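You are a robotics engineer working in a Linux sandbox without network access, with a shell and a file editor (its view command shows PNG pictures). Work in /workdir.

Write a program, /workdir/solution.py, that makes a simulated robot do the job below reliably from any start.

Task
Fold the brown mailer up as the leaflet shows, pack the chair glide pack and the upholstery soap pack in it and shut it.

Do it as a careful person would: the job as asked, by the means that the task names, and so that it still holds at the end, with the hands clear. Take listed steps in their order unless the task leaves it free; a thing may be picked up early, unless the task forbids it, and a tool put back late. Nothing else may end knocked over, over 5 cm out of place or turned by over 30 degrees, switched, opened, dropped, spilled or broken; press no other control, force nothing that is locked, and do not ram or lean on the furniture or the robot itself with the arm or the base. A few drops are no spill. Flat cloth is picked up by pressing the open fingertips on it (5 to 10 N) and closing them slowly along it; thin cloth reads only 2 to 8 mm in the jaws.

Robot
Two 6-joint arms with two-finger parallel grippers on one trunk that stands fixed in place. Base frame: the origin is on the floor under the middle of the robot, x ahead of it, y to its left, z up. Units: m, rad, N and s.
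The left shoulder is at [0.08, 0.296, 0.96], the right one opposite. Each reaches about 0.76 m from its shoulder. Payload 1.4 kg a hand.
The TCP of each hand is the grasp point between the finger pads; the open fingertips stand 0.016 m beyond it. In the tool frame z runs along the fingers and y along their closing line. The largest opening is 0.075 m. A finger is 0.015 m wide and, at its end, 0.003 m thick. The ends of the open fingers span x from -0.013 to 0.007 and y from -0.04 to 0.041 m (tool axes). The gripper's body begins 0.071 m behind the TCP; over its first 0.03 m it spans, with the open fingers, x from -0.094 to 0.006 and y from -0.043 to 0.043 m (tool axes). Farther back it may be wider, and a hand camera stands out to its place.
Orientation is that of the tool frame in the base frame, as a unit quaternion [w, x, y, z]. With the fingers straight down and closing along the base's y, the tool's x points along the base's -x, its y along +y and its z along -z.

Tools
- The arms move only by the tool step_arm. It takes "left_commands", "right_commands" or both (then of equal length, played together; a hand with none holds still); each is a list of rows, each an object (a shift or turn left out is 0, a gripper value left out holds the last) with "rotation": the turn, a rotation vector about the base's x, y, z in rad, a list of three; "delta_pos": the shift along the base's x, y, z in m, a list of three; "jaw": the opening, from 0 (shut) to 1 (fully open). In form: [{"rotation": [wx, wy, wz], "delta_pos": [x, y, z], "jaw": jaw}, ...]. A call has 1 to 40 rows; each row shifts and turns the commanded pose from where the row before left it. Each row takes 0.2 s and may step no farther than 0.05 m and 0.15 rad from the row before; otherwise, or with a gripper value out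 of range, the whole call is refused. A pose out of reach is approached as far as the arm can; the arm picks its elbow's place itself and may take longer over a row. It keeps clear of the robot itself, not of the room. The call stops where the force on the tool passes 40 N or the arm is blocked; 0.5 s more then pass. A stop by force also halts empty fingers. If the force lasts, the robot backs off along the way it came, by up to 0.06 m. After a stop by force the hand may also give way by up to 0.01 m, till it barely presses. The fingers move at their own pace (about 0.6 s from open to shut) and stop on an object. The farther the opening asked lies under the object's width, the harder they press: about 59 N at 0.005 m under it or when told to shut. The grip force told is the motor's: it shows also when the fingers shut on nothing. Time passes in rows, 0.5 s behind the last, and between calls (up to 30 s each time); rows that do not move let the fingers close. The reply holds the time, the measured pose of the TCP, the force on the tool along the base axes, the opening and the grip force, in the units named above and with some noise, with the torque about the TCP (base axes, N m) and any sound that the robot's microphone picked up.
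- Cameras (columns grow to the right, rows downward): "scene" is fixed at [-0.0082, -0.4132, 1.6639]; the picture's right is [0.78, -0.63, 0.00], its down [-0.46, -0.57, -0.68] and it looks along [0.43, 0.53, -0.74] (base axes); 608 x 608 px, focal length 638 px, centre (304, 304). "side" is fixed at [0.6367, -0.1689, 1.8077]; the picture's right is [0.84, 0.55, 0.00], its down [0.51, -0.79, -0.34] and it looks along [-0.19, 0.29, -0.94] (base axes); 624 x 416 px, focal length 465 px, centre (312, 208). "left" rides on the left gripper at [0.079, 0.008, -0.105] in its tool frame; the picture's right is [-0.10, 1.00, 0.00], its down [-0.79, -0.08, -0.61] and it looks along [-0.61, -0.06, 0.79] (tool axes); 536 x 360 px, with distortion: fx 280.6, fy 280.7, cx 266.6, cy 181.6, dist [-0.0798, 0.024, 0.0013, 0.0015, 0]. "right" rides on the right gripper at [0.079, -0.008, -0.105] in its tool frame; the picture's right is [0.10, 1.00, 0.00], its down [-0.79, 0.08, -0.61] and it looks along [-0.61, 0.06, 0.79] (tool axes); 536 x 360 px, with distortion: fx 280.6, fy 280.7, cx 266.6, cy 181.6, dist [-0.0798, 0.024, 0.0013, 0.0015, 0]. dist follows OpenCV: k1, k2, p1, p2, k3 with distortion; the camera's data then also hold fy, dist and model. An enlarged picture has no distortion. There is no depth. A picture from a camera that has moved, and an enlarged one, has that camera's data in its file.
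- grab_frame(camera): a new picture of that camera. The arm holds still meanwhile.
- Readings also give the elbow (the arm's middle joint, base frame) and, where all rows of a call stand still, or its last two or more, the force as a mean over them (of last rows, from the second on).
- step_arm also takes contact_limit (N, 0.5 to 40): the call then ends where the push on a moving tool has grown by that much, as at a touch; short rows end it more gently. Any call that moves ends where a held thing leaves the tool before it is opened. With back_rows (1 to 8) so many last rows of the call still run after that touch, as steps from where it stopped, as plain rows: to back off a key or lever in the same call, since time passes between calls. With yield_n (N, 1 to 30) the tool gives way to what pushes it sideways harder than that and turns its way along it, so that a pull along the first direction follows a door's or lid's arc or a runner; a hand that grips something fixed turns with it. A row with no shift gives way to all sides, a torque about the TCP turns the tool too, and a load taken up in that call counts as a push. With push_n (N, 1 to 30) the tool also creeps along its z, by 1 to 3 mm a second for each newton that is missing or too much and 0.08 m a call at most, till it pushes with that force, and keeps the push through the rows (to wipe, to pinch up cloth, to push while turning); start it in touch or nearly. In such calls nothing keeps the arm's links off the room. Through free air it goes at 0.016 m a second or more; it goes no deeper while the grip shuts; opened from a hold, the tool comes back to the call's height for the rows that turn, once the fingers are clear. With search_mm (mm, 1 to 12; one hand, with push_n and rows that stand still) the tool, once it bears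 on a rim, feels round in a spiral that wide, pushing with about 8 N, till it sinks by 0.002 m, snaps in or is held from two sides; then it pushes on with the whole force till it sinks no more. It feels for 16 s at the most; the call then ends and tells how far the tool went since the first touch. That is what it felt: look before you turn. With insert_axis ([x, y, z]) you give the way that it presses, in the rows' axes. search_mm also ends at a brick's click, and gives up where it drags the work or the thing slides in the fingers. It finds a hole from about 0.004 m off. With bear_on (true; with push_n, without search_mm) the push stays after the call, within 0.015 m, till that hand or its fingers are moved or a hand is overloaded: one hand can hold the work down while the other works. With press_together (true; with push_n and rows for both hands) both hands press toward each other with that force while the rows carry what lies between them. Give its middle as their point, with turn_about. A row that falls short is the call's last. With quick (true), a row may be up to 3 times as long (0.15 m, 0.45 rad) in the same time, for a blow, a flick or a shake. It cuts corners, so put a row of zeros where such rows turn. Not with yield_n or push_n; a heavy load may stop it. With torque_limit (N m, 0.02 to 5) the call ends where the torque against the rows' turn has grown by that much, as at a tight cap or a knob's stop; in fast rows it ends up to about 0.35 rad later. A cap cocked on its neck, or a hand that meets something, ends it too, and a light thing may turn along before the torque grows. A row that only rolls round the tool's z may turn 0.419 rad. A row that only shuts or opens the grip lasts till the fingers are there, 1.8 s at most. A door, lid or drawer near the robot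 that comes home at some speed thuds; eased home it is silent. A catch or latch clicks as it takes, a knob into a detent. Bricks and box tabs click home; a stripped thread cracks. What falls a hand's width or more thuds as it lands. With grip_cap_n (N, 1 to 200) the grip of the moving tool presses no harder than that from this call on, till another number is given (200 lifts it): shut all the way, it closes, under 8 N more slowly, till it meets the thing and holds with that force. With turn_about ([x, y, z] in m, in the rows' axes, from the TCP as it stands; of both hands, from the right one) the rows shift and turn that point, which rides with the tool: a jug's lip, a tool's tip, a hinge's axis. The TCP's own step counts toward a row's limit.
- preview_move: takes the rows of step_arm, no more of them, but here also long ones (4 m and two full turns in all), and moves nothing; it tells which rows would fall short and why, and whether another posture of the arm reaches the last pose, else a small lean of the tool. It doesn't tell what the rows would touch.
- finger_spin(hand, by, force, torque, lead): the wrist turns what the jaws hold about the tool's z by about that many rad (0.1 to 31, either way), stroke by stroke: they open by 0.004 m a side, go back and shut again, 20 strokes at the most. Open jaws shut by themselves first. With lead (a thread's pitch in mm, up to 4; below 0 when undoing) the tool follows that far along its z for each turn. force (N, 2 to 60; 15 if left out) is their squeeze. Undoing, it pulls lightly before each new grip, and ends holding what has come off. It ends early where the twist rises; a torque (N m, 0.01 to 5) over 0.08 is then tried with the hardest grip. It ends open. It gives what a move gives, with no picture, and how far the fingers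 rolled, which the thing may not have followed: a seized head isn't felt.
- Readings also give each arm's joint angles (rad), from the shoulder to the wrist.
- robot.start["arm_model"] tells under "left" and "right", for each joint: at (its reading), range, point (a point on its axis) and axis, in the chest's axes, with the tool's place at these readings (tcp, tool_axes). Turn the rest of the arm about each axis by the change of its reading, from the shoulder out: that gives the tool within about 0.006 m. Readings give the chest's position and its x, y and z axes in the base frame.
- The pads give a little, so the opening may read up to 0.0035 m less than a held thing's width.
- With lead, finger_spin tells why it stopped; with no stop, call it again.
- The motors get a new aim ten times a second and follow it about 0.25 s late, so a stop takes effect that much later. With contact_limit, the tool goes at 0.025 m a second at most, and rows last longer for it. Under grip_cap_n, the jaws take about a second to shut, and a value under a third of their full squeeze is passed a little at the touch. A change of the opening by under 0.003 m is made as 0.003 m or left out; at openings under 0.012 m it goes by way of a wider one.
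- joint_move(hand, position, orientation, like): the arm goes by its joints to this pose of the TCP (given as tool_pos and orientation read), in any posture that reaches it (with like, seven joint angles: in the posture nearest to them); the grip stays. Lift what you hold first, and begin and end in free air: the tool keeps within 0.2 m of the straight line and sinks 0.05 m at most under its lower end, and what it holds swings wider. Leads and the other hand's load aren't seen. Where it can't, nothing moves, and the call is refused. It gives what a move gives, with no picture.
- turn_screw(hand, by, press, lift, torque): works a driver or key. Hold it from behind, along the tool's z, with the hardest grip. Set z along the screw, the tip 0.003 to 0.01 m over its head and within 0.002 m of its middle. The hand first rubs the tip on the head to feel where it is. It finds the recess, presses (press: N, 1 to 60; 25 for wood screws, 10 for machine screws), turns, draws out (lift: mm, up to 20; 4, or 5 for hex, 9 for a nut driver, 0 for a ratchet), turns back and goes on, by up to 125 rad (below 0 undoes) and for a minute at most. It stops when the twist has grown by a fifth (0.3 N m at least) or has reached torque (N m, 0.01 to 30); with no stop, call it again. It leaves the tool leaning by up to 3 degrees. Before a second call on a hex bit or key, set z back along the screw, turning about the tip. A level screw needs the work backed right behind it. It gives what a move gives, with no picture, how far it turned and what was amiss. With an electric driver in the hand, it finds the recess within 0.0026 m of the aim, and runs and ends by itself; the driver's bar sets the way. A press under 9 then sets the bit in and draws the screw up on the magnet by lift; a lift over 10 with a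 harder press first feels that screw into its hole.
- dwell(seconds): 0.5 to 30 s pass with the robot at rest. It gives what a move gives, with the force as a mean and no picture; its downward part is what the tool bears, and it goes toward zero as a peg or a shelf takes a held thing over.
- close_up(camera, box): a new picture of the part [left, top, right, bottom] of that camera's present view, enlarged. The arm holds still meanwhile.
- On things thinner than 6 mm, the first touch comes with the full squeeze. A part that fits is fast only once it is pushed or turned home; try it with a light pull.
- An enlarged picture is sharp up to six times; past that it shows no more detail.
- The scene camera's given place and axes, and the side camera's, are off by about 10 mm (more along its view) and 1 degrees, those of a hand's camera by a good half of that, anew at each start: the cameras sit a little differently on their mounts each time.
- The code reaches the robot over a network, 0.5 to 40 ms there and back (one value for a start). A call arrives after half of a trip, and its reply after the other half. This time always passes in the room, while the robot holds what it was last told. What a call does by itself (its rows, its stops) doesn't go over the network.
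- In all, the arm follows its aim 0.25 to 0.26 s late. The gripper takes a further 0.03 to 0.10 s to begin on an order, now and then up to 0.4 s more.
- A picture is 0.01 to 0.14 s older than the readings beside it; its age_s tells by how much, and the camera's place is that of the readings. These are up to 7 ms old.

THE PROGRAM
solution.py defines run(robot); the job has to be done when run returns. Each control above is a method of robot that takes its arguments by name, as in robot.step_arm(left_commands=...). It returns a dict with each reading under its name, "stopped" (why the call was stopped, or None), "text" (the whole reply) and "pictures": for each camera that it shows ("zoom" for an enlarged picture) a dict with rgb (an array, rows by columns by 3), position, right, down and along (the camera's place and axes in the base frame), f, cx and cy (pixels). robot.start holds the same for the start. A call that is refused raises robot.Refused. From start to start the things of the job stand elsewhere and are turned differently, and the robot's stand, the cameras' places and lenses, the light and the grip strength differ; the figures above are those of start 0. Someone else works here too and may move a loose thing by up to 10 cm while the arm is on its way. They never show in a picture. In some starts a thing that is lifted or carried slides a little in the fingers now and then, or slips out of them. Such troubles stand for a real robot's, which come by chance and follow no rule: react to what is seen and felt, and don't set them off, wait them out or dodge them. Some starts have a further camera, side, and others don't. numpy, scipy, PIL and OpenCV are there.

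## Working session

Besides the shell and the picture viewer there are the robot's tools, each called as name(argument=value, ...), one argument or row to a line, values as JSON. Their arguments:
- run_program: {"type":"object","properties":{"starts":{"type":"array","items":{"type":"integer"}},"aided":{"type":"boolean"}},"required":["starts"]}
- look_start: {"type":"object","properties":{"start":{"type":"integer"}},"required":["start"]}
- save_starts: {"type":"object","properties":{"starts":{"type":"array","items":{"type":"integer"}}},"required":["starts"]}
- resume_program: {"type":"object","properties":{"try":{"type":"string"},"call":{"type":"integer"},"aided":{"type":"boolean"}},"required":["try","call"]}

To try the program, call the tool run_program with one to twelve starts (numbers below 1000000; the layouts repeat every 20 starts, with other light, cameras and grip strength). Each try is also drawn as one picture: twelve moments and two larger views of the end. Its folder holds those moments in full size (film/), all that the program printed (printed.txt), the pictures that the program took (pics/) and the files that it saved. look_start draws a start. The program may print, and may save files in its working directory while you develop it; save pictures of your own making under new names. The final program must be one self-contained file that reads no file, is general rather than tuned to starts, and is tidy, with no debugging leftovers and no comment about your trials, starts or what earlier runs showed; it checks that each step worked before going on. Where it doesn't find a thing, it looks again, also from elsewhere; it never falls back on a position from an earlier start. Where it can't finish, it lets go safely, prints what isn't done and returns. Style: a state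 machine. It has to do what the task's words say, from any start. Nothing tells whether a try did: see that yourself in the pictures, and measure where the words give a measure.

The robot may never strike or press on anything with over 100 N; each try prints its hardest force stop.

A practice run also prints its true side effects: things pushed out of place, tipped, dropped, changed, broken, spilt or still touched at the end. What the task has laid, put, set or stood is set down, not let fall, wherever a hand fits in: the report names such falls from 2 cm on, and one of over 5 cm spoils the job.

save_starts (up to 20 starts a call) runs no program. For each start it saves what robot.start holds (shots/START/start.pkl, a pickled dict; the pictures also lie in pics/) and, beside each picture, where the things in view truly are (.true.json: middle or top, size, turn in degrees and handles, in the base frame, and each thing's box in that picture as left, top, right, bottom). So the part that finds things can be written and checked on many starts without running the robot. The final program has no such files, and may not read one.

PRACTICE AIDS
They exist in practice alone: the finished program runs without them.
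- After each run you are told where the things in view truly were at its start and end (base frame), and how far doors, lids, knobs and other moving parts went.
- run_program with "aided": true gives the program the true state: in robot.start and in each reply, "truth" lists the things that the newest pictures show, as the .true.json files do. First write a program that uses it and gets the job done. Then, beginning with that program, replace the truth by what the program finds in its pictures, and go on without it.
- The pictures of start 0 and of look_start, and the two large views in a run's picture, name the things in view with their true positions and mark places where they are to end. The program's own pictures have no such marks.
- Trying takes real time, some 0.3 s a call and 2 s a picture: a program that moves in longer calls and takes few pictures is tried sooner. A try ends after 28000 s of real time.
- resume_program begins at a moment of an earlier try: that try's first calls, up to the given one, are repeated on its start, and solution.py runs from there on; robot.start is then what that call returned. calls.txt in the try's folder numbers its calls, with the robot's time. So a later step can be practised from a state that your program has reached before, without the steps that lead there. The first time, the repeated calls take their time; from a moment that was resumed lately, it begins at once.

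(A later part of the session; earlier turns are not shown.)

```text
  look44 225/282 moved(-0,-0)y-0.1 rt=74 ri=28 | err(-0,-1)y0.2 ri:3
[18] lock the right wall call 222 t705
  heard click, click
  look45 228/282 moved(-4,2)y1.0  | err(-2,1)y0.2 
[19] pack the chair glide pack call 237 t745
  look48 489/569 moved(1,2)y0.0  | err(0,2)y0.5 
  pack [ 0.511 -0.252] 58 fit0.70 32 err(-2,-6,0) y10
  pack [ 0.511 -0.243] 49 fit0.95 32 err(5,-1,0) y1
  inside True fit0.85 (-39,2,12) y91  true(-38,-2,12) y91
  look54 470/541 moved(1,1)y0.0  | err(0,2)y0.5 
[20] pack the upholstery soap pack call 262 t802
  pack [ 0.503 -0.082] -151 fit0.86 32 err(-3,2,0) y3
  pack [ 0.503 -0.081] -156 fit0.89 32 err(-3,1,0) y-1
  inside True fit0.87 (26,4,12) y91  true(24,1,12) y92
  look60 459/532 moved(-1,-0)y0.2  | err(-1,2)y0.7 
[21] fold the left wing call 280 t840
  pinch 8.9 (0,-2,-2)
  look61 237/319 moved(2,2)y-0.7 lw=-10 | err(2,-0)y-0.2 tilt1 lw:0
  look62 255/348 moved(6,1)y-0.8 lw=-0 | err(4,0)y-0.0 tilt1 lw:84
[21] fold the left wing call 293 t889
  look63 284/365 moved(1,0)y-0.1 lw=98 | err(3,0)y-0.1 tilt1 lw:94
[22] fold the tuck flap call 301 t926
  look64 491/584 moved(-3,1)y0.5  | err(-0,2)y0.4 
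  pinch 8.9 (-0,-1,1)
  look65 230/295 moved(1,-2)y1.5 lw=91 | err(-4,-3)y1.0 tilt2 lw:84
  pinch 2.1 (1,1,-0)
  look66 243/285 moved(-7,1)y0.5 T=56 | err(-3,-2)y0.5 tilt1 lw:84
[23] fold the right wing call 320 t993
  look67 254/304 moved(-2,0)y0.4 rw=94 | err(-3,-1)y1.0 tilt1 rw:88
[24] shut the lid call 328 t1030
  look68 479/607 moved(2,3)y-0.4 rw=89 | err(-1,2)y0.5 
  look69 546/618 moved(-1,-0)y0.6 L=86 | err(-1,1)y0.2 rt:94 ri:86
RESULT []
end L:91 T:89 rw:88 lw:89
calls 371 t1126 real 1366

start 44: the program ran to its end; ended at 1235 s after 361 calls; force stops 0; side effects: none; picture: runs/103_start44/film.png
truly, at the start (base frame, m): brown mailer middle [0.264, 0.28, 0.741], turned -92.0 degrees; chair glide pack middle [0.519, -0.232, 0.749], turned -118.0 degrees; brown mailer inside top [0.268, 0.279, 0.743], turned -92.0 degrees; upholstery soap pack middle [0.48, -0.055, 0.749], turned 78.0 degrees; brown mailer back wall middle [0.352, 0.276, 0.741], turned to -0.0 degrees (shut 90.0, open 0.0); brown mailer right back ear middle [0.345, 0.161, 0.741], turned to 0.0 degrees (shut 90.0, open 0.0); brown mailer right outer wall middle [0.258, 0.155, 0.741], turned to -0.0 degrees (shut 90.0, open 0.0); brown mailer lid middle [0.438, 0.272, 0.741], turned to -0.0 degrees (shut 90.0, open 0.0); brown mailer right wall top middle [0.257, 0.12, 0.741], turned to 0.0 degrees (shut 90.0, open 0.0); brown mailer front wall middle [0.176, 0.283, 0.741], turned to 0.0 degrees (shut 90.0, open 0.0); brown mailer right lid wing middle [0.434, 0.167, 0.741], turned to 0.0 degrees (shut 90.0, open 0.0); brown mailer left back ear middle [0.355, 0.391, 0.741], turned to 0.0 degrees (shut 90.0, open 0.0); brown mailer right front ear middle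 [0.172, 0.168, 0.741], turned to -0.0 degrees (shut 90.0, open 0.0); brown mailer right inner wall middle [0.255, 0.086, 0.741], turned to 0.0 degrees (shut 90.0, open 0.0); brown mailer left outer wall middle [0.269, 0.404, 0.741], turned to -0.0 degrees (shut 90.0, open 0.0); brown mailer left lid wing middle [0.443, 0.377, 0.741], turned to 0.0 degrees (shut 90.0, open 0.0)
truly, at the end (base frame, m): brown mailer middle [0.412, 0.115, 0.787], turned -88.0 degrees; chair glide pack middle [0.519, -0.232, 0.749], turned -118.0 degrees; brown mailer inside top [0.416, 0.115, 0.785], turned -88.0 degrees; upholstery soap pack middle [0.48, -0.055, 0.749], turned 78.0 degrees; brown mailer left wall top middle [0.448, 0.25, 0.816], turned to 65.8 degrees (shut 90.0, open 0.0); brown mailer left front ear middle [0.411, 0.207, 0.852], turned to 85.5 degrees (shut 90.0, open 0.0); brown mailer left inner wall middle [0.461, 0.221, 0.824], turned to 44.6 degrees (shut 90.0, open 0.0); brown mailer left outer wall middle [0.427, 0.23, 0.801], turned to 48.1 degrees (shut 90.0, open 0.0); brown mailer right wall top middle [0.457, -0.017, 0.815], turned to 99.7 degrees (shut 90.0, open 0.0); brown mailer right lid wing middle [0.559, 0.015, 0.785], turned to -1.4 degrees (shut 90.0, open 0.0); brown mailer right inner wall middle [0.439, 0.006, 0.803], turned to 81.1 degrees (shut 90.0, open 0.0); brown mailer right outer wall middle [0.436, 0.001, 0.8], turned to 46.7 degrees (shut 90.0, open 0.0); brown mailer left back ear middle [0.46, 0.207, 0.775], turned to 89.3 degrees (shut 90.0, open 0.0); brown mailer right front ear middle [0.417, 0.03, 0.852], turned to 101.6 degrees (shut 90.0, open 0.0); brown mailer right back ear middle [0.467, 0.037, 0.773], turned to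 113.2 degrees (shut 90.0, open 0.0); brown mailer left lid wing middle [0.55, 0.226, 0.785], turned to 0.0 degrees (shut 90.0, open 0.0)
truly, parts that move: brown mailer back wall turns from 90 (shut) to 0 (open) degrees: -0 at the start, -0.5 to 140.2 on the way, 85.8 at the end; brown mailer right back ear turns from 90 (shut) to 0 (open) degrees: 0 at the start, -8.3 to 169.7 on the way, 113.2 at the end; brown mailer right outer wall turns from 90 (shut) to 0 (open) degrees: -0 at the start, -0.5 to 87.7 on the way, 46.7 at the end; brown mailer lid turns from 90 (shut) to 0 (open) degrees: -0 at the start, -1.4 to 11.4 on the way, -1.2 at the end; brown mailer right wall top turns from 90 (shut) to 0 (open) degrees: 0 at the start, 0 to 157 on the way, 99.7 at the end; brown mailer front wall turns from 90 (shut) to 0 (open) degrees: 0 at the start, 0 to 91.2 on the way, 57 at the end; brown mailer right lid wing turns from 90 (shut) to 0 (open) degrees: 0 at the start, -1.5 to 0.2 on the way, -1.4 at the end; brown mailer left back ear turns from 90 (shut) to 0 (open) degrees: 0 at the start, -8.3 to 162.4 on the way, 89.3 at the end
 238/314 moved(1,-1)y-0.5 B=90 L=-4 ro=18 rt=96 ri=83 | err(-1,-1)y0.5 B:88 rfe:102 rt:104 ri:75
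[18] lock the right wall call 260 t826
  heard click, click
  look48 246/304 moved(-0,0)y-0.5 B=90 ro=27 rt=112 ri=89 | err(-3,-1)y-0.0 B:88 rfe:102 rt:105 ri:76
[18] lock the right wall call 277 t877
  heard click, click
  stop stopped in row 23 (right hand): the held thing left the tool; the commanded pose is now the measured one
  stop stopped in row 3 (right hand): the held thing left the tool; the commanded pose is now the measured one
  look49 LOST  | err(-99,-16)y8.0 tilt11 F:82 B:88 rfe:120 rbe:126 ro:68 rt:97 ri:84 lt:79
lock the right wall: the mailer was not seen where it should be
  look50 LOST  | err(-0,75)y1.1 tilt55 rfe:102 rbe:113 rw:-1 ro:47 rt:100 ri:81 lw:0 lo:48 lt:66 li:45
look again: the mailer was not seen where it should be
  look51 LOST  | err(-13,132)y17.1 tilt55 rfe:102 rbe:113 rw:-1 ro:47 rt:100 ri:81 lw:0 lo:48 lt:66 li:45
look again: the mailer was not seen where it should be
  look52 LOST  | err(-8,86)y6.4 tilt55 rfe:102 rbe:113 rw:-1 ro:47 rt:100 ri:81 lw:0 lo:48 lt:66 li:45
look again: the mailer was not seen where it should be
recover: the mailer was lost from sight
  look53 LOST  | err(-8,83)y-0.0 tilt55 rfe:102 rbe:113 rw:-1 ro:47 rt:100 ri:81 lw:0 lo:48 lt:66 li:45
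look again: the mailer was not seen where it should be
  look54 LOST  | err(-6,135)y16.1 tilt55 rfe:102 rbe:113 rw:-1 ro:47 rt:100 ri:81 lw:0 lo:48 lt:66 li:45
look again: the mailer was not seen where it should be
  look55 LOST  | err(-7,98)y13.9 tilt55 rfe:102 rbe:113 rw:-1 ro:47 rt:100 ri:81 lw:0 lo:48 lt:66 li:45
look again: the mailer was not seen where it should be
recover: the mailer was lost from sight
  look56 LOST  | err(-8,75)y-1.1 tilt55 rfe:102 rbe:113 rw:-1 ro:47 rt:100 ri:81 lw:0 lo:48 lt:66 li:45
look again: the mailer was not seen where it should be
  look57 LOST  | err(-10,132)y15.0 tilt55 rfe:102 rbe:113 rw:-1 ro:47 rt:100 ri:81 lw:0 lo:48 lt:66 li:45
look again: the mailer was not seen where it should be
  look58 LOST  | err(-7,98)y15.0 tilt55 rfe:102 rbe:113 rw:-1 ro:47 rt:100 ri:81 lw:0 lo:48 lt:66 li:45
look again: the mailer was not seen where it should be
recover: the mailer was lost from sight
RESULT ['lock the right wall', 'pack the chair glide pack', 'pack the upholstery soap pack', 'fold the left wing', 'fold the tuck flap', 'fold the right wing', 'shut the lid', 'press the lid home']
end L:-1 T:-0 rw:-1 lw:0
calls 361 t1234 real 1570

start 46: the program ran to its end; ended at 676 s after 237 calls; force stops 0; side effects: none; picture: runs/103_start46/film.png
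truly, at the start (base frame, m): brown mailer middle [0.311, 0.258, 0.741], turned -100.0 degrees; chair glide pack middle [0.517, -0.069, 0.749], turned 130.0 degrees; brown mailer inside top [0.315, 0.258, 0.743], turned -100.0 degrees; upholstery soap pack middle [0.504, -0.188, 0.749], turned 93.0 degrees; brown mailer back wall middle [0.398, 0.244, 0.741], turned to -0.0 degrees (shut 90.0, open 0.0); brown mailer front wall middle [0.224, 0.273, 0.741], turned to 0.0 degrees (shut 90.0, open 0.0); brown mailer right outer wall middle [0.29, 0.135, 0.741], turned to -0.0 degrees (shut 90.0, open 0.0); brown mailer right back ear middle [0.377, 0.131, 0.741], turned to 0.0 degrees (shut 90.0, open 0.0); brown mailer right front ear middle [0.206, 0.16, 0.741], turned to -0.0 degrees (shut 90.0, open 0.0); brown mailer right wall top middle [0.284, 0.101, 0.741], turned to 0.0 degrees (shut 90.0, open 0.0); brown mailer left outer wall middle [0.332, 0.382, 0.741], turned to -0.0 degrees (shut 90.0, open 0.0); brown mailer left back ear middle [0.415, 0.357, 0.741], turned to 0.0 degrees (shut 90.0, open 0.0); brown mailer left front ear middle [0.245, 0.386, 0.741], turned to -0.0 degrees (shut 90.0, open 0.0); brown mailer lid middle [0.483, 0.229, 0.741], turned to -0.0 degrees (shut 90.0, open 0.0); brown mailer right inner wall middle [0.278, 0.067, 0.741], turned to 0.0 degrees (shut 90.0, open 0.0); brown mailer left wall top middle [0.337, 0.416, 0.741], turned to 0.0 degrees (shut 90.0, open 0.0)
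truly, at the end (base frame, m): brown mailer middle [0.547, 0.038, 0.743], turned -137.0 degrees; chair glide pack middle [0.509, -0.135, 0.749], turned -175.0 degrees; brown mailer inside top [0.55, 0.035, 0.744], turned -137.0 degrees; upholstery soap pack middle [0.507, -0.199, 0.749], turned 94.0 degrees; teal lint roller middle [0.4, 0.555, 0.832], turned -90.0 degrees; white tray middle [0.282, -0.136, 0.752], turned -89.0 degrees; green cloth middle [0.253, 0.627, 0.763], its own corners [[0.164, 0.654, 0.742], [0.249, 0.588, 0.741], [0.183, 0.581, 0.747], [0.345, 0.752, 0.745]], 22% lying open; sticky roll middle [0.4, 0.655, 0.79], turned -90.0 degrees; clear cover middle [0.485, 0.625, 0.8], turned -90.0 degrees; brown mailer right inner wall middle [0.419, -0.084, 0.777], turned to 2.8 degrees (shut 90.0, open 0.0); click-on cap middle [0.49, 0.535, 0.746], turned -90.0 degrees; brown mailer right lid wing middle [0.514, -0.079, 0.86], turned to -0.1 degrees (shut 90.0, open 0.0); brown mailer right wall top middle [0.432, -0.071, 0.748], turned to 51.7 degrees (shut 90.0, open 0.0); brown mailer right back ear middle [0.504, -0.083, 0.772], turned to -0.6 degrees (shut 90.0, open 0.0); brown mailer right outer wall middle [0.457, -0.048, 0.744], turned to 2.4 degrees (shut 90.0, open 0.0); brown mailer right front ear middle [0.419, 0.011, 0.775], turned to -30.3 degrees (shut 90.0, open 0.0)
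truly, parts that move: brown mailer back wall turns from 90 (shut) to 0 (open) degrees: -0 at the start, -0.5 to 139.9 on the way, 88.5 at the end; brown mailer front wall turns from 90 (shut) to 0 (open) degrees: 0 at the start, 0 to 91.2 on the way, 90.6 at the end; brown mailer right outer wall turns from 90 (shut) to 0 (open) degrees: -0 at the start, -0 to 2.7 on the way, 2.4 at the end; brown mailer right back ear turns from 90 (shut) to 0 (open) degrees: 0 at the start, -7.8 to 0 on the way, -0.6 at the end; brown mailer right front ear turns from 90 (shut) to 0 (open) degrees: -0 at the start, -46.4 to 1.3 on the way, -30.3 at the end; brown mailer right wall top turns from 90 (shut) to 0 (open) degrees: 0 at the start, 0 to 52.3 on the way, 51.7 at the end; brown mailer left outer wall turns from 90 (shut) to 0 (open) degrees: -0 at the start, -3.6 to 90 on the way, 89.6 at the end; brown mailer left back ear turns from 90 (shut) to 0 (open) degrees: 0 at the start, -7.8 to 159.4 on the way, 89.5 at the end
flap call 104 t266
  look33 419/454 moved(1,2)y0.1 lt=59 | err(0,1)y0.4 ri:3 lt:54 li:6
[8] fold the front and back walls call 113 t291
  pinch 2.0 (1,-1,0)
  look34 531/580 moved(-5,1)y0.6 F=31 B=79 lt=54 li=3 | err(-2,1)y0.7 
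[9] fold the left back ear call 135 t391
  look35 513/575 moved(0,1)y0.1 B=61 lbe=99 lw=1 lt=49 li=8 | err(-1,0)y0.8 lbe:95 lw:0
[10] fold the left front ear call 147 t439
  pinch 2.4 (-16,10,19)
  look36 357/398 moved(-3,7)y-0.4 B=66 rfe=-4 | err(1,-2)y-0.3 ri:3
  look37 345/387 moved(1,0)y0.7 lfe=102 | err(2,-2)y0.4 rfe:1 lfe:100 lt:53
[11] fold the left flap call 161 t492
  look38 313/346 moved(0,0)y0.4 lt=63 li=40 | err(1,-1)y0.8 rfe:1 lt:94 li:6
[12] stand the back wall up for the left wall call 169 t526
  look39 314/355 moved(2,0)y-1.0 B=81 | err(1,-1)y0.8 B:82 rfe:1 lt:94 li:6
[13] lock the left wall call 176 t548
  stop stopped in row 6 (left hand): the held thing left the tool; the commanded pose is now the measured one
  heard click, click
  look40 263/325 moved(1,1)y0.5 L=-2 | err(0,-0)y0.3 rfe:1
[14] fold the right back ear call 193 t590
  ! right row 1 (row 1: the arm can't take that pose from this posture; short by 0.0 m and 0.052 rad
  look41 LOST  | err(19,-182)y55.3 tilt13 rfe:-46
fold the right back ear: the mailer was not seen where it should be
look again: a place is out of the left hand's reach: [0.657 0.202 0.876] None
look again: a place is out of the left hand's reach: [0.685 0.18  0.876] None
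look again: a place is out of the left hand's reach: [0.657 0.198 0.876] None
recover: the mailer was lost from sight
look again: a place is out of the left hand's reach: [0.66  0.203 0.876] None
look again: a place is out of the left hand's reach: [0.685 0.18  0.876] None
look again: a place is out of the left hand's reach: [0.664 0.192 0.876] None
recover: the mailer was lost from sight
look again: a place is out of the left hand's reach: [0.664 0.2   0.876] None
look again: a place is out of the left hand's reach: [0.685 0.18  0.876] None
look again: a place is out of the left hand's reach: [0.683 0.183 0.876] None
recover: the mailer was lost from sight
RESULT ['fold the right back ear', 'fold the right front ear', 'fold the right flap', 'stand the back wall up for the right wall', 'lock the right wall', 'pack the chair glide pack', 'pack the upholstery soap pack', 'fold the left wing', 'fold the tuck flap', 'fold the right wing', 'shut the lid', 'press the lid home']
end L:0 T:-0 rw:-0 lw:0
calls 237 t676 real 864

start 47: the program ran to its end; ended at 1115 s after 313 calls; force stops 1, the hardest at 40 N; side effects: mailer flap is still touched; picture: runs/103_start47/film.png
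truly, at the start (base frame, m): brown mailer middle [0.466, 0.191, 0.741], turned -80.0 degrees; chair glide pack middle [0.639, -0.245, 0.749], turned 55.0 degrees; brown mailer inside top [0.47, 0.191, 0.743], turned -80.0 degrees; upholstery soap pack middle [0.63, -0.115, 0.749], turned 68.0 degrees; brown mailer front wall middle [0.379, 0.176, 0.741], turned to 0.0 degrees (shut 90.0, open 0.0); brown mailer right front ear middle [0.4, 0.063, 0.741], turned to -0.0 degrees (shut 90.0, open 0.0); brown mailer left front ear middle [0.361, 0.289, 0.741], turned to -0.0 degrees (shut 90.0, open 0.0); brown mailer right outer wall middle [0.487, 0.067, 0.741], turned to -0.0 degrees (shut 90.0, open 0.0); white tray middle [0.435, -0.235, 0.752], turned -90.0 degrees; brown mailer left outer wall middle [0.445, 0.314, 0.741], turned to -0.0 degrees (shut 90.0, open 0.0); brown mailer right wall top middle [0.493, 0.033, 0.741], turned to 0.0 degrees (shut 90.0, open 0.0); brown mailer left wall top middle [0.439, 0.348, 0.741], turned to 0.0 degrees (shut 90.0, open 0.0); brown mailer right inner wall middle [0.498, -0.001, 0.741], turned to 0.0 degrees (shut 90.0, open 0.0); brown mailer back wall middle [0.553, 0.205, 0.741], turned to -0.0 degrees (shut 90.0, open 0.0); brown mailer left inner wall middle [0.433, 0.382, 0.741], turned to 0.0 degrees (shut 90.0, open 0.0); brown mailer right back ear middle [0.57, 0.092, 0.741], turned to 0.0 degrees (shut 90.0, open 0.0)
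truly, at the end (base frame, m): brown mailer middle [0.433, -0.162, 0.763], turned -48.0 degrees; chair glide pack middle [0.639, -0.245, 0.749], turned 55.0 degrees; brown mailer inside top [0.436, -0.159, 0.765], turned -48.0 degrees; upholstery soap pack middle [0.63, -0.115, 0.749], turned 68.0 degrees; brown mailer lid middle [0.479, -0.136, 0.885], turned to -0.9 degrees (shut 90.0, open 0.0); brown mailer right lid wing middle [0.549, -0.214, 0.875], turned to 0.1 degrees (shut 90.0, open 0.0); brown mailer right wall top middle [0.495, -0.239, 0.818], turned to 74.4 degrees (shut 90.0, open 0.0); brown mailer right inner wall middle [0.478, -0.217, 0.8], turned to 61.4 degrees (shut 90.0, open 0.0); brown mailer tuck flap middle [0.482, -0.143, 0.967], turned to 0.1 degrees (shut 90.0, open 0.0); brown mailer back wall middle [0.476, -0.128, 0.799], turned to 88.2 degrees (shut 90.0, open 0.0); brown mailer right back ear middle [0.517, -0.211, 0.788], turned to 89.2 degrees (shut 90.0, open 0.0); brown mailer right outer wall middle [0.496, -0.236, 0.785], turned to 86.2 degrees (shut 90.0, open 0.0); brown mailer right front ear middle [0.469, -0.253, 0.782], turned to 89.2 degrees (shut 90.0, open 0.0); brown mailer front wall middle [0.39, -0.203, 0.789], turned to 89.2 degrees (shut 90.0, open 0.0); brown mailer left wall top middle [0.373, -0.102, 0.834], turned to 82.2 degrees (shut 90.0, open 0.0); brown mailer left lid wing middle [0.41, -0.057, 0.895], turned to -4.4 degrees (shut 90.0, open 0.0)
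truly, parts that move: brown mailer front wall turns from 90 (shut) to 0 (open) degrees: 0 at the start, 0 to 90.9 on the way, 89.2 at the end; brown mailer right front ear turns from 90 (shut) to 0 (open) degrees: -0 at the start, -0 to 162.7 on the way, 89.2 at the end; brown mailer left front ear turns from 90 (shut) to 0 (open) degrees: -0 at the start, -0 to 162.2 on the way, 89.5 at the end; brown mailer right outer wall turns from 90 (shut) to 0 (open) degrees: -0 at the start, -0 to 90.1 on the way, 86.2 at the end; brown mailer left outer wall turns from 90 (shut) to 0 (open) degrees: -0 at the start, -0.1 to 89.9 on the way, 89.6 at the end; brown mailer right wall top turns from 90 (shut) to 0 (open) degrees: 0 at the start, 0 to 156.8 on the way, 74.4 at the end; brown mailer left wall top turns from 90 (shut) to 0 (open) degrees: 0 at the start, 0 to 156.7 on the way, 82.2 at the end; brown mailer right inner wall turns from 90 (shut) to 0 (open) degrees: 0 at the start, 0 to 111.7 on the way, 61.4 at the end
all 206 t644
  look42 559/646 moved(-3,3)y0.4  | err(-0,-0)y-0.1 
  pinch 2.2 (-0,1,0)
  look43 325/403 moved(4,3)y-0.5 rt=35 ri=9 | err(-1,-1)y0.6 tilt1 rt:44
  look44 349/411 moved(-2,-1)y0.0 rbe=100 rw=-1 | err(-1,-1)y0.6 rw:0
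[15] fold the right front ear call 226 t710
  look45 322/379 moved(0,-1)y-0.2 rfe=98 rt=41 ri=3 | err(-0,-1)y0.4 rfe:98
[16] fold the right flap call 234 t744
  look46 329/364 moved(-1,-0)y0.3 rt=78 ri=28 | err(-1,-1)y0.7 ri:4
[18] lock the right wall call 242 t778
  stop stopped in row 25 (right hand): the force on the tool passed its limit at 40 N (the readings are from after the stop); the commanded pose is now the measured one
lock the right wall: a motion was stopped: stopped in row 25 (right hand): the force on the tool passed its limit at 40 N (the readings are from after the stop); the commanded pose is now the measured one
  look47 LOST  | err(-103,22)y-1.6 tilt35 L:2 rfe:90 rbe:90 ro:90 rt:69 ri:111 lw:4
look again: the mailer was not seen where it should be
  look48 LOST  | err(-71,-81)y-0.5 tilt42 L:-1 rfe:90 rbe:90 rw:0 ro:90 rt:68 ri:112
look again: the mailer was not seen where it should be
  look49 LOST  | err(-100,19)y-1.3 tilt35 L:-1 rfe:90 rbe:90 rw:0 ro:90 rt:68 ri:112
look again: the mailer was not seen where it should be
recover: the mailer was lost from sight
  look50 LOST  | err(-2,92)y-57.6 tilt9 L:-0 T:0 rfe:89 rbe:89 rw:0 ro:86 rt:74 ri:62
look again: the mailer was not seen where it should be
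  look51 LOST  | err(-1,15)y-7.2 tilt9 rfe:89 rbe:89 rw:0 ro:86 rt:74 ri:62 lw:-4
look again: the mailer was not seen where it should be
  look52 LOST  | err(-1,15)y-9.3 tilt9 rfe:89 rbe:89 rw:0 ro:86 rt:74 ri:62 lw:-4
look again: the mailer was not seen where it should be
recover: the mailer was lost from sight
  look53 LOST  | err(15,102)y-67.3 tilt9 L:-0 T:0 rfe:89 rbe:89 rw:0 ro:86 rt:74 ri:62
look again: the mailer was not seen where it should be
  look54 LOST  | err(-1,15)y-8.3 tilt9 rfe:89 rbe:89 rw:0 ro:86 rt:74 ri:62 lw:-4
look again: the mailer was not seen where it should be
  look55 LOST  | err(-45,189)y-57.3 tilt7 L:-1 T:0 rfe:89 rbe:89 rw:0 ro:86 rt:74 ri:61 lw:-4
look again: the mailer was not seen where it should be
recover: the mailer was lost from sight
RESULT ['lock the right wall', 'pack the chair glide pack', 'pack the upholstery soap pack', 'fold the left wing', 'fold the tuck flap', 'fold the right wing', 'shut the lid', 'press the lid home']
end L:-1 T:0 rw:0 lw:-4
calls 313 t1115 real 1487

start 48: the program ran to its end; ended at 1145 s after 371 calls; force stops 0; side effects: none; picture: runs/103_start48/film.png
truly, at the start (base frame, m): brown mailer middle [0.298, 0.15, 0.741], turned -83.0 degrees; chair glide pack middle [0.54, -0.163, 0.749], turned 112.0 degrees; brown mailer inside top [0.302, 0.15, 0.743], turned -83.0 degrees; upholstery soap pack middle [0.444, -0.12, 0.749], turned 74.0 degrees; brown mailer back wall middle [0.385, 0.16, 0.741], turned to -0.0 degrees (shut 90.0, open 0.0); brown mailer front wall middle [0.211, 0.139, 0.741], turned to 0.0 degrees (shut 90.0, open 0.0); brown mailer left outer wall middle [0.283, 0.274, 0.741], turned to -0.0 degrees (shut 90.0, open 0.0); brown mailer left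 back ear middle [0.37, 0.274, 0.741], turned to 0.0 degrees (shut 90.0, open 0.0); brown mailer left front ear middle [0.198, 0.254, 0.741], turned to -0.0 degrees (shut 90.0, open 0.0); brown mailer left wall top middle [0.279, 0.308, 0.741], turned to 0.0 degrees (shut 90.0, open 0.0); brown mailer right outer wall middle [0.312, 0.025, 0.741], turned to -0.0 degrees (shut 90.0, open 0.0); brown mailer right back ear middle [0.397, 0.046, 0.741], turned to 0.0 degrees (shut 90.0, open 0.0); brown mailer right front ear middle [0.225, 0.025, 0.741], turned to -0.0 degrees (shut 90.0, open 0.0); brown mailer left inner wall middle [0.275, 0.342, 0.741], turned to 0.0 degrees (shut 90.0, open 0.0); brown mailer lid middle [0.471, 0.17, 0.741], turned to -0.0 degrees (shut 90.0, open 0.0); brown mailer right wall top middle [0.317, -0.009, 0.741], turned to 0.0 degrees (shut 90.0, open 0.0)
truly, at the end (base frame, m): brown mailer middle [0.424, 0.072, 0.741], turned -90.0 degrees; chair glide pack middle [0.424, 0.111, 0.752], turned 3.0 degrees; brown mailer inside top [0.428, 0.072, 0.743], turned -90.0 degrees; upholstery soap pack middle [0.427, 0.045, 0.752], turned 1.0 degrees; brown mailer left wall top middle [0.424, 0.162, 0.805], turned to 83.9 degrees (shut 90.0, open 0.0); brown mailer right wall top middle [0.425, -0.018, 0.805], turned to 86.9 degrees (shut 90.0, open 0.0); brown mailer left outer wall middle [0.424, 0.166, 0.773], turned to 89.6 degrees (shut 90.0, open 0.0); brown mailer right outer wall middle [0.425, -0.022, 0.773], turned to 89.6 degrees (shut 90.0, open 0.0); brown mailer left front ear middle [0.392, 0.162, 0.772], turned to 89.5 degrees (shut 90.0, open 0.0); brown mailer left lid wing middle [0.424, 0.154, 0.78], turned to 89.0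 degrees (shut 90.0, open 0.0); brown mailer left inner wall middle [0.424, 0.158, 0.774], turned to 95.4 degrees (shut 90.0, open 0.0); brown mailer right front ear middle [0.393, -0.018, 0.772], turned to 90.0 degrees (shut 90.0, open 0.0); brown mailer right lid wing middle [0.425, -0.01, 0.78], turned to 91.1 degrees (shut 90.0, open 0.0); brown mailer right inner wall middle [0.425, -0.014, 0.774], turned to 92.6 degrees (shut 90.0, open 0.0); brown mailer left back ear middle [0.455, 0.162, 0.771], turned to 89.5 degrees (shut 90.0, open 0.0); brown mailer right back ear middle [0.456, -0.018, 0.771], turned to 90.1 degrees (shut 90.0, open 0.0)
truly, parts that move: brown mailer back wall turns from 90 (shut) to 0 (open) degrees: -0 at the start, -2.4 to 140.8 on the way, 91.2 at the end; brown mailer front wall turns from 90 (shut) to 0 (open) degrees: 0 at the start, 0 to 90.2 on the way, 89.1 at the end; brown mailer left outer wall turns from 90 (shut) to 0 (open) degrees: -0 at the start, -0.6 to 89.9 on the way, 89.6 at the end; brown mailer left back ear turns from 90 (shut) to 0 (open) degrees: 0 at the start, -9.6 to 155.9 on the way, 89.5 at the end; brown mailer left front ear turns from 90 (shut) to 0 (open) degrees: -0 at the start, -0 to 161.6 on the way, 89.5 at the end; brown mailer left wall top turns from 90 (shut) to 0 (open) degrees: 0 at the start, 0 to 157 on the way, 83.9 at the end; brown mailer right outer wall turns from 90 (shut) to 0 (open) degrees: -0 at the start, -0 to 90.4 on the way, 89.6 at the end; brown mailer right back ear turns from 90 (shut) to 0 (open) degrees: 0 at the start, -11.3 to 161.6 on the way, 90.1 at the end
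0
[10] fold the left front ear call 150 t476
  pinch 2.2 (-10,12,15)
  look36 357/396 moved(-9,6)y0.3 B=67 | err(2,1)y-0.2 rt:47 ri:3
  look37 351/387 moved(1,-1)y0.5 lfe=101 | err(1,0)y0.4 rt:47 ri:3 lfe:97
[11] fold the left flap call 164 t528
  look38 320/350 moved(0,1)y0.2 lt=66 li=36 | err(1,2)y0.6 ri:3 lt:94 li:3
[12] stand the back wall up for the left wall call 172 t563
  look39 316/356 moved(1,1)y-0.1 B=82 lt=72 | err(1,2)y0.5 B:82 rt:47 ri:3 lt:94 li:3
[13] lock the left wall call 179 t584
  heard click, click
  look40 270/326 moved(3,-0)y-1.7 L=-2 | err(1,0)y-0.2 rt:46 ri:3
[14] fold the right back ear call 194 t622
  look41 596/721 moved(-1,1)y-0.0  | err(0,1)y-0.2 rt:45 ri:3
  pinch 2.2 (-0,-0,-0)
  look42 246/379 moved(7,-0)y-2.9 rt=40 ri=2 | err(-1,-0)y-0.3 tilt1 
  look43 335/408 moved(-2,0)y0.6 rbe=101 rw=-1 | err(-1,0)y0.3 rw:-0 rt:45
[15] fold the right front ear call 214 t687
  look44 329/386 moved(-1,-0)y0.1 rfe=98 | err(-0,0)y0.5 rfe:96
[16] fold the right flap call 222 t722
  look45 299/346 moved(-0,-0)y0.1 rt=75 ri=30 | err(-0,1)y0.6 ri:4
[18] lock the right wall call 230 t755
  heard click, click
  look46 271/305 moved(-5,1)y1.0  | err(-1,1)y0.6 
[19] pack the chair glide pack call 245 t795
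  look49 541/642 moved(1,1)y-0.4  | err(-1,3)y0.2 
  pack [ 0.545 -0.15 ] -64 fit0.94 27 err(-1,7,0) y4
  pack [ 0.542 -0.149] -69 fit0.94 32 err(-4,5,0) y-2
  inside True fit0.90 (-38,-2,12) y91  true(-39,-1,12) y91
  look55 543/645 moved(-0,-0)y-0.0  | err(-1,3)y0.2 
[20] pack the upholstery soap pack call 270 t858
  pack [ 0.449 -0.131] -99 fit0.76 32 err(-3,4,0) y-0
  pack [ 0.448 -0.13 ] -100 fit0.86 32 err(-4,4,0) y-1
  inside True fit0.88 (30,-2,12) y90  true(28,-1,12) y89
  look61 564/644 moved(0,0)y0.1  | err(-1,3)y0.3 
[21] fold the left wing call 288 t900
  pinch 8.9 (0,1,1)
  look62 280/396 moved(3,-1)y-1.0  | err(3,-0)y-0.4 tilt1 
  look63 296/412 moved(1,-0)y-0.1 lw=91 | err(5,-0)y-0.6 tilt1 lw:92
[22] fold the tuck flap call 301 t949
  look64 564/650 moved(-3,3)y0.6  | err(0,2)y0.1 
  pinch 8.9 (0,-1,-1)
  look65 275/326 moved(-3,-2)y0.3  | err(-1,-1)y0.8 
  pinch 2.1 (3,3,3)
  look66 272/325 moved(-2,-0)y0.9 T=56 | err(-2,-1)y0.7 
[23] fold the right wing call 320 t1015
  look67 303/338 moved(-1,-1)y0.1 rw=91 | err(-2,-1)y0.8 rw:91
[24] shut the lid call 328 t1050
  look68 558/656 moved(1,3)y-0.5  | err(-0,2)y0.3 
  look69 561/607 moved(-1,-0)y0.4 L=86 | err(0,2)y0.7 
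RESULT []
end L:90 T:90 rw:91 lw:89
calls 371 t1145 real 1317

start 70: the program ran to its end; ended at 1133 s after 375 calls; force stops 0; side effects: none; picture: runs/103_start70/film.png
truly, at the start (base frame, m): brown mailer middle [0.357, 0.26, 0.741], turned -91.0 degrees; chair glide pack middle [0.608, -0.143, 0.749], turned 125.0 degrees; brown mailer inside top [0.361, 0.26, 0.743], turned -91.0 degrees; upholstery soap pack middle [0.599, -0.032, 0.749], turned 128.0 degrees; brown mailer front wall middle [0.269, 0.261, 0.741], turned to 0.0 degrees (shut 90.0, open 0.0); brown mailer right front ear middle [0.269, 0.146, 0.741], turned to -0.0 degrees (shut 90.0, open 0.0); brown mailer right outer wall middle [0.355, 0.135, 0.741], turned to -0.0 degrees (shut 90.0, open 0.0); brown mailer left front ear middle [0.271, 0.376, 0.741], turned to -0.0 degrees (shut 90.0, open 0.0); brown mailer back wall middle [0.445, 0.259, 0.741], turned to -0.0 degrees (shut 90.0, open 0.0); brown mailer left outer wall middle [0.358, 0.385, 0.741], turned to -0.0 degrees (shut 90.0, open 0.0); brown mailer right wall top middle [0.355, 0.1, 0.741], turned to 0.0 degrees (shut 90.0, open 0.0); brown mailer right back ear middle [0.442, 0.144, 0.741], turned to 0.0 degrees (shut 90.0, open 0.0); brown mailer left wall top middle [0.358, 0.42, 0.741], turned to 0.0 degrees (shut 90.0, open 0.0); brown mailer left back ear middle [0.444, 0.374, 0.741], turned to 0.0 degrees (shut 90.0, open 0.0); brown mailer right inner wall middle [0.355, 0.066, 0.741], turned to 0.0 degrees (shut 90.0, open 0.0); brown mailer left inner wall middle [0.359, 0.454, 0.741], turned to 0.0 degrees (shut 90.0, open 0.0)
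truly, at the end (base frame, m): brown mailer middle [0.426, 0.217, 0.741], turned -89.0 degrees; chair glide pack middle [0.425, 0.257, 0.752], turned -179.0 degrees; upholstery soap pack middle [0.433, 0.192, 0.752], turned -178.0 degrees; brown mailer right wall top middle [0.428, 0.127, 0.805], turned to 90.1 degrees (shut 90.0, open 0.0); brown mailer left wall top middle [0.424, 0.307, 0.805], turned to 84.9 degrees (shut 90.0, open 0.0); brown mailer right outer wall middle [0.428, 0.124, 0.773], turned to 89.6 degrees (shut 90.0, open 0.0); brown mailer left outer wall middle [0.424, 0.311, 0.773], turned to 89.6 degrees (shut 90.0, open 0.0); brown mailer right front ear middle [0.396, 0.127, 0.772], turned to 90.0 degrees (shut 90.0, open 0.0); brown mailer left front ear middle [0.393, 0.307, 0.772], turned to 89.5 degrees (shut 90.0, open 0.0); brown mailer right lid wing middle [0.429, 0.134, 0.779], turned to 88.6 degrees (shut 90.0, open 0.0); brown mailer right inner wall middle [0.428, 0.13, 0.773], turned to 90.2 degrees (shut 90.0, open 0.0); brown mailer left lid wing middle [0.425, 0.299, 0.779], turned to 89.1 degrees (shut 90.0, open 0.0); brown mailer left inner wall middle [0.424, 0.303, 0.774], turned to 94.4 degrees (shut 90.0, open 0.0); white tray middle [0.389, -0.069, 0.752], turned -89.0 degrees; brown mailer left back ear middle [0.455, 0.308, 0.771], turned to 89.5 degrees (shut 90.0, open 0.0); brown mailer lid middle [0.426, 0.217, 0.802], turned to 91.2 degrees (shut 90.0, open 0.0)
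truly, parts that move: brown mailer front wall turns from 90 (shut) to 0 (open) degrees: 0 at the start, 0 to 90.3 on the way, 89.2 at the end; brown mailer right front ear turns from 90 (shut) to 0 (open) degrees: -0 at the start, -0 to 160.8 on the way, 90 at the end; brown mailer right outer wall turns from 90 (shut) to 0 (open) degrees: -0 at the start, -0 to 90.5 on the way, 89.6 at the end; brown mailer left front ear turns from 90 (shut) to 0 (open) degrees: -0 at the start, -0 to 162.5 on the way, 89.5 at the end; brown mailer back wall turns from 90 (shut) to 0 (open) degrees: -0 at the start, -0.8 to 140.5 on the way, 91.2 at the end; brown mailer left outer wall turns from 90 (shut) to 0 (open) degrees: -0 at the start, -2 to 90.6 on the way, 89.6 at the end; brown mailer right wall top turns from 90 (shut) to 0 (open) degrees: 0 at the start, 0 to 156.9 on the way, 90.1 at the end; brown mailer right back ear turns from 90 (shut) to 0 (open) degrees: 0 at the start, -9 to 166.2 on the way, 90 at the end
y-0.0 rt:46 ri:3 lfe:97
[11] fold the left flap call 162 t501
  look38 321/356 moved(0,-0)y0.0 lt=76 li=31 | err(3,-3)y-1.0 rt:46 ri:3 lt:94 li:7
[12] stand the back wall up for the left wall call 170 t535
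  look39 312/354 moved(2,1)y-0.6 B=81 | err(2,-3)y-0.6 B:82 rt:46 ri:3 lt:94 li:7
[13] lock the left wall call 177 t558
  heard click, click
  look40 254/306 moved(2,1)y-0.4 L=-2 | err(3,-2)y-1.1 rt:46 ri:3
[14] fold the right back ear call 192 t598
  look41 593/679 moved(-2,2)y0.1 rt=43 ri=6 | err(1,0)y-1.0 
  pinch 2.2 (1,2,2)
  look42 357/402 moved(-1,7)y1.2  | err(-1,-2)y-0.5 
  look43 352/394 moved(-1,-1)y-0.3 rbe=104 rw=-0 | err(-0,-1)y0.2 rw:-0
[15] fold the right front ear call 211 t659
  look44 333/381 moved(-0,-0)y-0.2 rfe=101 | err(-0,-2)y-0.0 rfe:96
[16] fold the right flap call 219 t693
  look45 321/370 moved(-1,0)y-0.1 rt=77 ri=28 | err(-1,-2)y-0.1 rt:94 ri:4
[18] lock the right wall call 227 t727
  stop stopped in row 6 (right hand): the held thing left the tool; the commanded pose is now the measured one
  heard click, click
  look46 273/300 moved(-3,1)y0.6  | err(-1,-1)y-0.5 
[19] pack the chair glide pack call 244 t770
  look49 452/545 moved(1,2)y0.3  | err(-1,0)y-0.2 
  pack [ 0.613 -0.142] -57 fit0.88 32 err(0,-2,0) y-3
  pack [ 0.614 -0.147] -54 fit0.90 32 err(5,-4,0) y-0
  inside True fit0.92 (-40,-1,12) y87  true(-38,0,12) y89
  look55 419/527 moved(-0,0)y0.0  | err(-1,0)y-0.2 
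[20] pack the upholstery soap pack call 269 t831
  pack [ 0.605 -0.032] -50 fit0.72 None err(2,-0,0) y1
  pack [ 0.578 -0.048] -30 fit0.66 27 err(-4,-2,0) y1
  pack [ 0.582 -0.051] -31 fit0.79 27 err(1,-3,0) y-0
  inside True fit0.80 (23,-6,12) y89  true(25,7,12) y89
  look62 415/526 moved(-0,1)y0.1  | err(-1,-0)y-0.1 
[21] fold the left wing call 291 t883
  pinch 8.8 (-0,-2,-0)
  look63 301/379 moved(9,2)y-1.1  | err(2,-3)y-1.2 
  look64 299/372 moved(0,0)y-0.2 lw=89 | err(2,-2)y-0.4 lw:89
[22] fold the tuck flap call 305 t936
  look65 549/617 moved(-3,2)y0.3  | err(-0,-0)y-0.1 
  pinch 8.6 (-1,0,0)
  look66 205/289 moved(-1,-2)y0.6  | err(-3,-4)y-0.1 tilt2 
  pinch 1.9 (1,1,0)
  look67 291/338 moved(-6,2)y0.3 T=55 | err(-2,-3)y0.2 tilt1 
[23] fold the right wing call 324 t1002
  look68 303/355 moved(-1,1)y0.7 rw=95 | err(-3,-2)y-0.1 tilt1 rw:89
[24] shut the lid call 332 t1038
  look69 535/624 moved(2,1)y-0.5  | err(-1,-1)y-0.5 
  look70 551/604 moved(0,-0)y0.1 L=86 | err(1,-1)y-0.4 rt:90 ri:90
RESULT []
end L:91 T:88 rw:89 lw:89
calls 375 t1133 real 1268

start 51: the program ran to its end; ended at 670 s after 238 calls; force stops 0; side effects: cloth tray was pushed out of place; picture: runs/103_start51/film.png
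truly, at the start (base frame, m): brown mailer middle [0.389, 0.153, 0.741], turned -112.0 degrees; chair glide pack middle [0.614, -0.171, 0.749], turned -14.0 degrees; brown mailer inside top [0.392, 0.152, 0.743], turned -112.0 degrees; upholstery soap pack middle [0.597, -0.261, 0.749], turned -176.0 degrees; brown mailer front wall middle [0.307, 0.186, 0.741], turned to 0.0 degrees (shut 90.0, open 0.0); brown mailer right front ear middle [0.265, 0.079, 0.741], turned to -0.0 degrees (shut 90.0, open 0.0); brown mailer right outer wall middle [0.342, 0.037, 0.741], turned to -0.0 degrees (shut 90.0, open 0.0); brown mailer left front ear middle [0.351, 0.292, 0.741], turned to -0.0 degrees (shut 90.0, open 0.0); brown mailer right wall top middle [0.329, 0.005, 0.741], turned to 0.0 degrees (shut 90.0, open 0.0); brown mailer back wall middle [0.47, 0.121, 0.741], turned to -0.0 degrees (shut 90.0, open 0.0); brown mailer left outer wall middle [0.435, 0.27, 0.741], turned to -0.0 degrees (shut 90.0, open 0.0); brown mailer right inner wall middle [0.317, -0.027, 0.741], turned to 0.0 degrees (shut 90.0, open 0.0); brown mailer right back ear middle [0.426, 0.015, 0.741], turned to 0.0 degrees (shut 90.0, open 0.0); brown mailer left wall top middle [0.448, 0.302, 0.741], turned to 0.0 degrees (shut 90.0, open 0.0); brown mailer left back ear middle [0.512, 0.228, 0.741], turned to 0.0 degrees (shut 90.0, open 0.0); brown mailer left inner wall middle [0.46, 0.334, 0.741], turned to 0.0 degrees (shut 90.0, open 0.0)
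truly, at the end (base frame, m): brown mailer middle [0.549, -0.02, 0.741], turned -138.0 degrees; chair glide pack middle [0.614, -0.171, 0.749], turned -14.0 degrees; brown mailer inside top [0.552, -0.023, 0.743], turned -138.0 degrees; upholstery soap pack middle [0.597, -0.261, 0.749], turned -176.0 degrees; white tray middle [0.333, -0.252, 0.752], turned -107.0 degrees; green cloth middle [0.353, 0.577, 0.763], its own corners [[0.264, 0.604, 0.742], [0.349, 0.538, 0.741], [0.283, 0.531, 0.747], [0.445, 0.702, 0.745]], 22% lying open; brown mailer right inner wall middle [0.415, -0.14, 0.773], turned to 3.1 degrees (shut 90.0, open 0.0); teal lint roller middle [0.5, 0.505, 0.832], turned -90.0 degrees; brown mailer right lid wing middle [0.51, -0.135, 0.86], turned to -0.2 degrees (shut 90.0, open 0.0); brown mailer right wall top middle [0.431, -0.126, 0.745], turned to 49.6 degrees (shut 90.0, open 0.0); sticky roll middle [0.5, 0.605, 0.79], turned -90.0 degrees; brown mailer right back ear middle [0.501, -0.14, 0.772], turned to -0.7 degrees (shut 90.0, open 0.0); brown mailer right outer wall middle [0.456, -0.104, 0.742], turned to 0.9 degrees (shut 90.0, open 0.0); brown mailer right front ear middle [0.42, -0.043, 0.772], turned to -30.3 degrees (shut 90.0, open 0.0); clear cover middle [0.585, 0.575, 0.8], turned -90.0 degrees; brown mailer tuck flap middle [0.591, -0.067, 0.942], turned to -0.0 degrees (shut 90.0, open 0.0)
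truly, parts that move: brown mailer front wall turns from 90 (shut) to 0 (open) degrees: 0 at the start, 0 to 91.2 on the way, 90.5 at the end; brown mailer right front ear turns from 90 (shut) to 0 (open) degrees: -0 at the start, -55.5 to 1.3 on the way, -30.3 at the end; brown mailer right outer wall turns from 90 (shut) to 0 (open) degrees: -0 at the start, -0 to 2.7 on the way, 0.9 at the end; brown mailer left front ear turns from 90 (shut) to 0 (open) degrees: -0 at the start, -0 to 162.8 on the way, 89.5 at the end; brown mailer right wall top turns from 90 (shut) to 0 (open) degrees: 0 at the start, 0 to 57.4 on the way, 49.6 at the end; brown mailer back wall turns from 90 (shut) to 0 (open) degrees: -0 at the start, -0.7 to 140.4 on the way, 88.6 at the end; brown mailer left outer wall turns from 90 (shut) to 0 (open) degrees: -0 at the start, -0.2 to 89.9 on the way, 89.6 at the end; brown mailer right inner wall turns from 90 (shut) to 0 (open) degrees: 0 at the start, 0 to 3.6 on the way, 3.1 at the end
p call 105 t271
  look33 499/536 moved(2,0)y0.0 lt=52 li=3 | err(0,-1)y0.5 ri:3 lt:52
[8] fold the front and back walls call 114 t296
  pinch 2.2 (1,-0,1)
  look34 499/552 moved(-5,-4)y-0.6 F=30 B=79 | err(-1,-1)y0.5 ri:3
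[9] fold the left back ear call 136 t395
  look35 507/559 moved(-0,1)y0.0 rt=46 lbe=95 lw=1 | err(1,-1)y0.5 lbe:94 lw:0
[10] fold the left front ear call 148 t444
  pinch 2.3 (-14,13,17)
  look36 345/388 moved(-6,3)y0.3 B=66 li=-0 | err(2,-1)y0.4 
  look37 341/380 moved(1,-1)y0.3 lfe=102 | err(2,-2)y-0.3 lfe:98 li:4
[11] fold the left flap call 162 t494
  look38 322/375 moved(-0,1)y0.2 lt=99 | err(2,-1)y-0.1 rt:47 lt:93 li:8
[12] stand the back wall up for the left wall call 170 t528
  look39 282/325 moved(2,-0)y-0.7 B=82 lt=70 li=35 | err(2,-1)y0.2 B:82 rt:47 ri:3 lt:93 li:8
[13] lock the left wall call 177 t550
  stop stopped in row 6 (left hand): the held thing left the tool; the commanded pose is now the measured one
  heard click, click
  look40 224/281 moved(3,1)y-0.7  | err(3,-1)y0.5 rt:47 ri:3
[14] fold the right back ear call 194 t591
  ! right row 1 (row 1: the arm can't take that pose from this posture; short by 0.0 m and 0.052 rad
  look41 LOST  | err(-12,-178)y45.5 tilt7 rfe:-56 rt:57 ri:4
fold the right back ear: the mailer was not seen where it should be
look again: a place is out of the left hand's reach: [0.664 0.143 0.874] None
look again: a place is out of the left hand's reach: [0.608 0.172 0.874] None
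look again: a place is out of the left hand's reach: [0.673 0.131 0.874] None
recover: the mailer was lost from sight
look again: a place is out of the left hand's reach: [0.68  0.132 0.874] None
look again: a place is out of the left hand's reach: [0.611 0.176 0.874] None
look again: a place is out of the left hand's reach: [0.673 0.135 0.874] None
recover: the mailer was lost from sight
look again: a place is out of the left hand's reach: [0.68  0.136 0.874] None
look again: a place is out of the left hand's reach: [0.604 0.174 0.874] None
look again: a place is out of the left hand's reach: [0.673 0.131 0.874] None
recover: the mailer was lost from sight
RESULT ['fold the right back ear', 'fold the right front ear', 'fold the right flap', 'stand the back wall up for the right wall', 'lock the right wall', 'pack the chair glide pack', 'pack the upholstery soap pack', 'fold the left wing', 'fold the tuck flap', 'fold the right wing', 'shut the lid', 'press the lid home']
end L:-0 T:-0 rw:-0 lw:0
calls 238 t670 real 784

start 53: the program ran to its end; ended at 489 s after 168 calls; force stops 0; side effects: none; picture: runs/103_start53/film.png
truly, at the start (base frame, m): brown mailer middle [0.3, 0.205, 0.741], turned -87.0 degrees; chair glide pack middle [0.518, -0.265, 0.749], turned 146.0 degrees; brown mailer inside top [0.304, 0.205, 0.743], turned -87.0 degrees; upholstery soap pack middle [0.525, -0.076, 0.749], turned 61.0 degrees; brown mailer back wall middle [0.388, 0.21, 0.741], turned to -0.0 degrees (shut 90.0, open 0.0); brown mailer right back ear middle [0.393, 0.095, 0.741], turned to 0.0 degrees (shut 90.0, open 0.0); brown mailer right outer wall middle [0.307, 0.08, 0.741], turned to -0.0 degrees (shut 90.0, open 0.0); brown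 mailer lid middle [0.474, 0.214, 0.741], turned to -0.0 degrees (shut 90.0, open 0.0); brown mailer left back ear middle [0.38, 0.324, 0.741], turned to 0.0 degrees (shut 90.0, open 0.0); brown mailer front wall middle [0.212, 0.2, 0.741], turned to 0.0 degrees (shut 90.0, open 0.0); brown mailer left outer wall middle [0.293, 0.329, 0.741], turned to -0.0 degrees (shut 90.0, open 0.0); brown mailer right wall top middle [0.309, 0.045, 0.741], turned to 0.0 degrees (shut 90.0, open 0.0); brown mailer right lid wing middle [0.48, 0.109, 0.741], turned to 0.0 degrees (shut 90.0, open 0.0); brown mailer right front ear middle [0.22, 0.085, 0.741], turned to -0.0 degrees (shut 90.0, open 0.0); brown mailer left lid wing middle [0.468, 0.32, 0.741], turned to 0.0 degrees (shut 90.0, open 0.0); brown mailer left wall top middle [0.291, 0.364, 0.741], turned to 0.0 degrees (shut 90.0, open 0.0)
truly, at the end (base frame, m): brown mailer middle [0.374, 0.119, 0.742], turned -81.0 degrees; chair glide pack middle [0.518, -0.265, 0.749], turned 146.0 degrees; brown mailer inside top [0.378, 0.119, 0.743], turned -81.0 degrees; upholstery soap pack middle [0.525, -0.076, 0.749], turned 61.0 degrees; brown mailer right inner wall middle [0.403, -0.062, 0.769], turned to 3.3 degrees (shut 90.0, open 0.0); brown mailer left inner wall middle [0.347, 0.295, 0.77], turned to 44.5 degrees (shut 90.0, open 0.0); brown mailer right wall top middle [0.399, -0.038, 0.744], turned to 42.8 degrees (shut 90.0, open 0.0); brown mailer left wall top middle [0.35, 0.277, 0.743], turned to 15.0 degrees (shut 90.0, open 0.0); brown mailer right outer wall middle [0.394, -0.005, 0.742], turned to 0.2 degrees (shut 90.0, open 0.0); brown mailer right front ear middle [0.31, -0.008, 0.757], turned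 to 1.0 degrees (shut 90.0, open 0.0); brown mailer left outer wall middle [0.355, 0.242, 0.742], turned to 0.0 degrees (shut 90.0, open 0.0); brown mailer left front ear middle [0.275, 0.219, 0.756], turned to 0.6 degrees (shut 90.0, open 0.0); white tray middle [0.335, -0.185, 0.752], turned -90.0 degrees; brown mailer right back ear middle [0.478, 0.019, 0.742], turned to 0.4 degrees (shut 90.0, open 0.0); brown mailer left back ear middle [0.442, 0.246, 0.742], turned to 1.4 degrees (shut 90.0, open 0.0); teal lint roller middle [0.45, 0.505, 0.832], turned -90.0 degrees
truly, parts that move: brown mailer back wall turns from 90 (shut) to 0 (open) degrees: -0 at the start, -0.7 to -0 on the way, -0.7 at the end; brown mailer right back ear turns from 90 (shut) to 0 (open) degrees: 0 at the start, 0 to 0.4 on the way, 0.4 at the end; brown mailer right outer wall turns from 90 (shut) to 0 (open) degrees: -0 at the start, -0 to 1.3 on the way, 0.2 at the end; brown mailer lid turns from 90 (shut) to 0 (open) degrees: -0 at the start, -0 to 0.3 on the way, 0.1 at the end; brown mailer left back ear turns from 90 (shut) to 0 (open) degrees: 0 at the start, 0 to 1.4 on the way, 1.4 at the end; brown mailer front wall turns from 90 (shut) to 0 (open) degrees: 0 at the start, 0 to 54.2 on the way, 29.1 at the end; brown mailer left outer wall turns from 90 (shut) to 0 (open) degrees: -0 at the start, -0.3 to 2.4 on the way, 0 at the end; brown mailer right wall top turns from 90 (shut) to 0 (open) degrees: 0 at the start, 0 to 46.2 on the way, 42.8 at the end
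(0,5,-1) 1.1 mat [0.434 0.202 0.739]
[1] lay it ready call 17 t46
  look8 533/575 moved(-4,-5)y0.9  | err(0,-2)y-0.2 
[2] calibrate call 24 t64
  gauge (0,5,2) 0.8 mat [0.434 0.202 0.742]
  look27 537/574 moved(1,-2)y-0.1  | err(1,-2)y-0.1 
[3] crease the right flap call 63 t165
  look28 311/370 moved(2,1)y-0.1 rt=23 | err(2,-1)y-0.2 rt:21
[4] raise the right flap call 72 t188
  look29 524/566 moved(-3,-1)y0.4 rt=49 | err(-1,-2)y0.2 rt:46 ri:5
[5] make room on the left call 81 t211
  look30 509/565 moved(-13,-1)y1.2  | err(-0,-2)y0.3 ri:4
[6] crease the left flap call 88 t230
  look31 294/330 moved(-1,0)y0.2 rt=54 ri=-7 lt=18 li=2 | err(-2,-1)y0.6 rt:45 ri:4 lt:11 li:12
[7] raise the left flap call 97 t252
  look32 520/569 moved(1,0)y-0.1 rt=50 lt=44 li=14 | err(-0,-1)y0.5 ri:4 lt:16 li:47
[8] fold the front and back walls call 106 t276
  pinch 2.2 (-0,0,1)
fold the front and back walls: a place is out of the right hand's reach: [0.571 0.062 0.996] [0.32  1.131 0.339 0.922 0.748 0.534]
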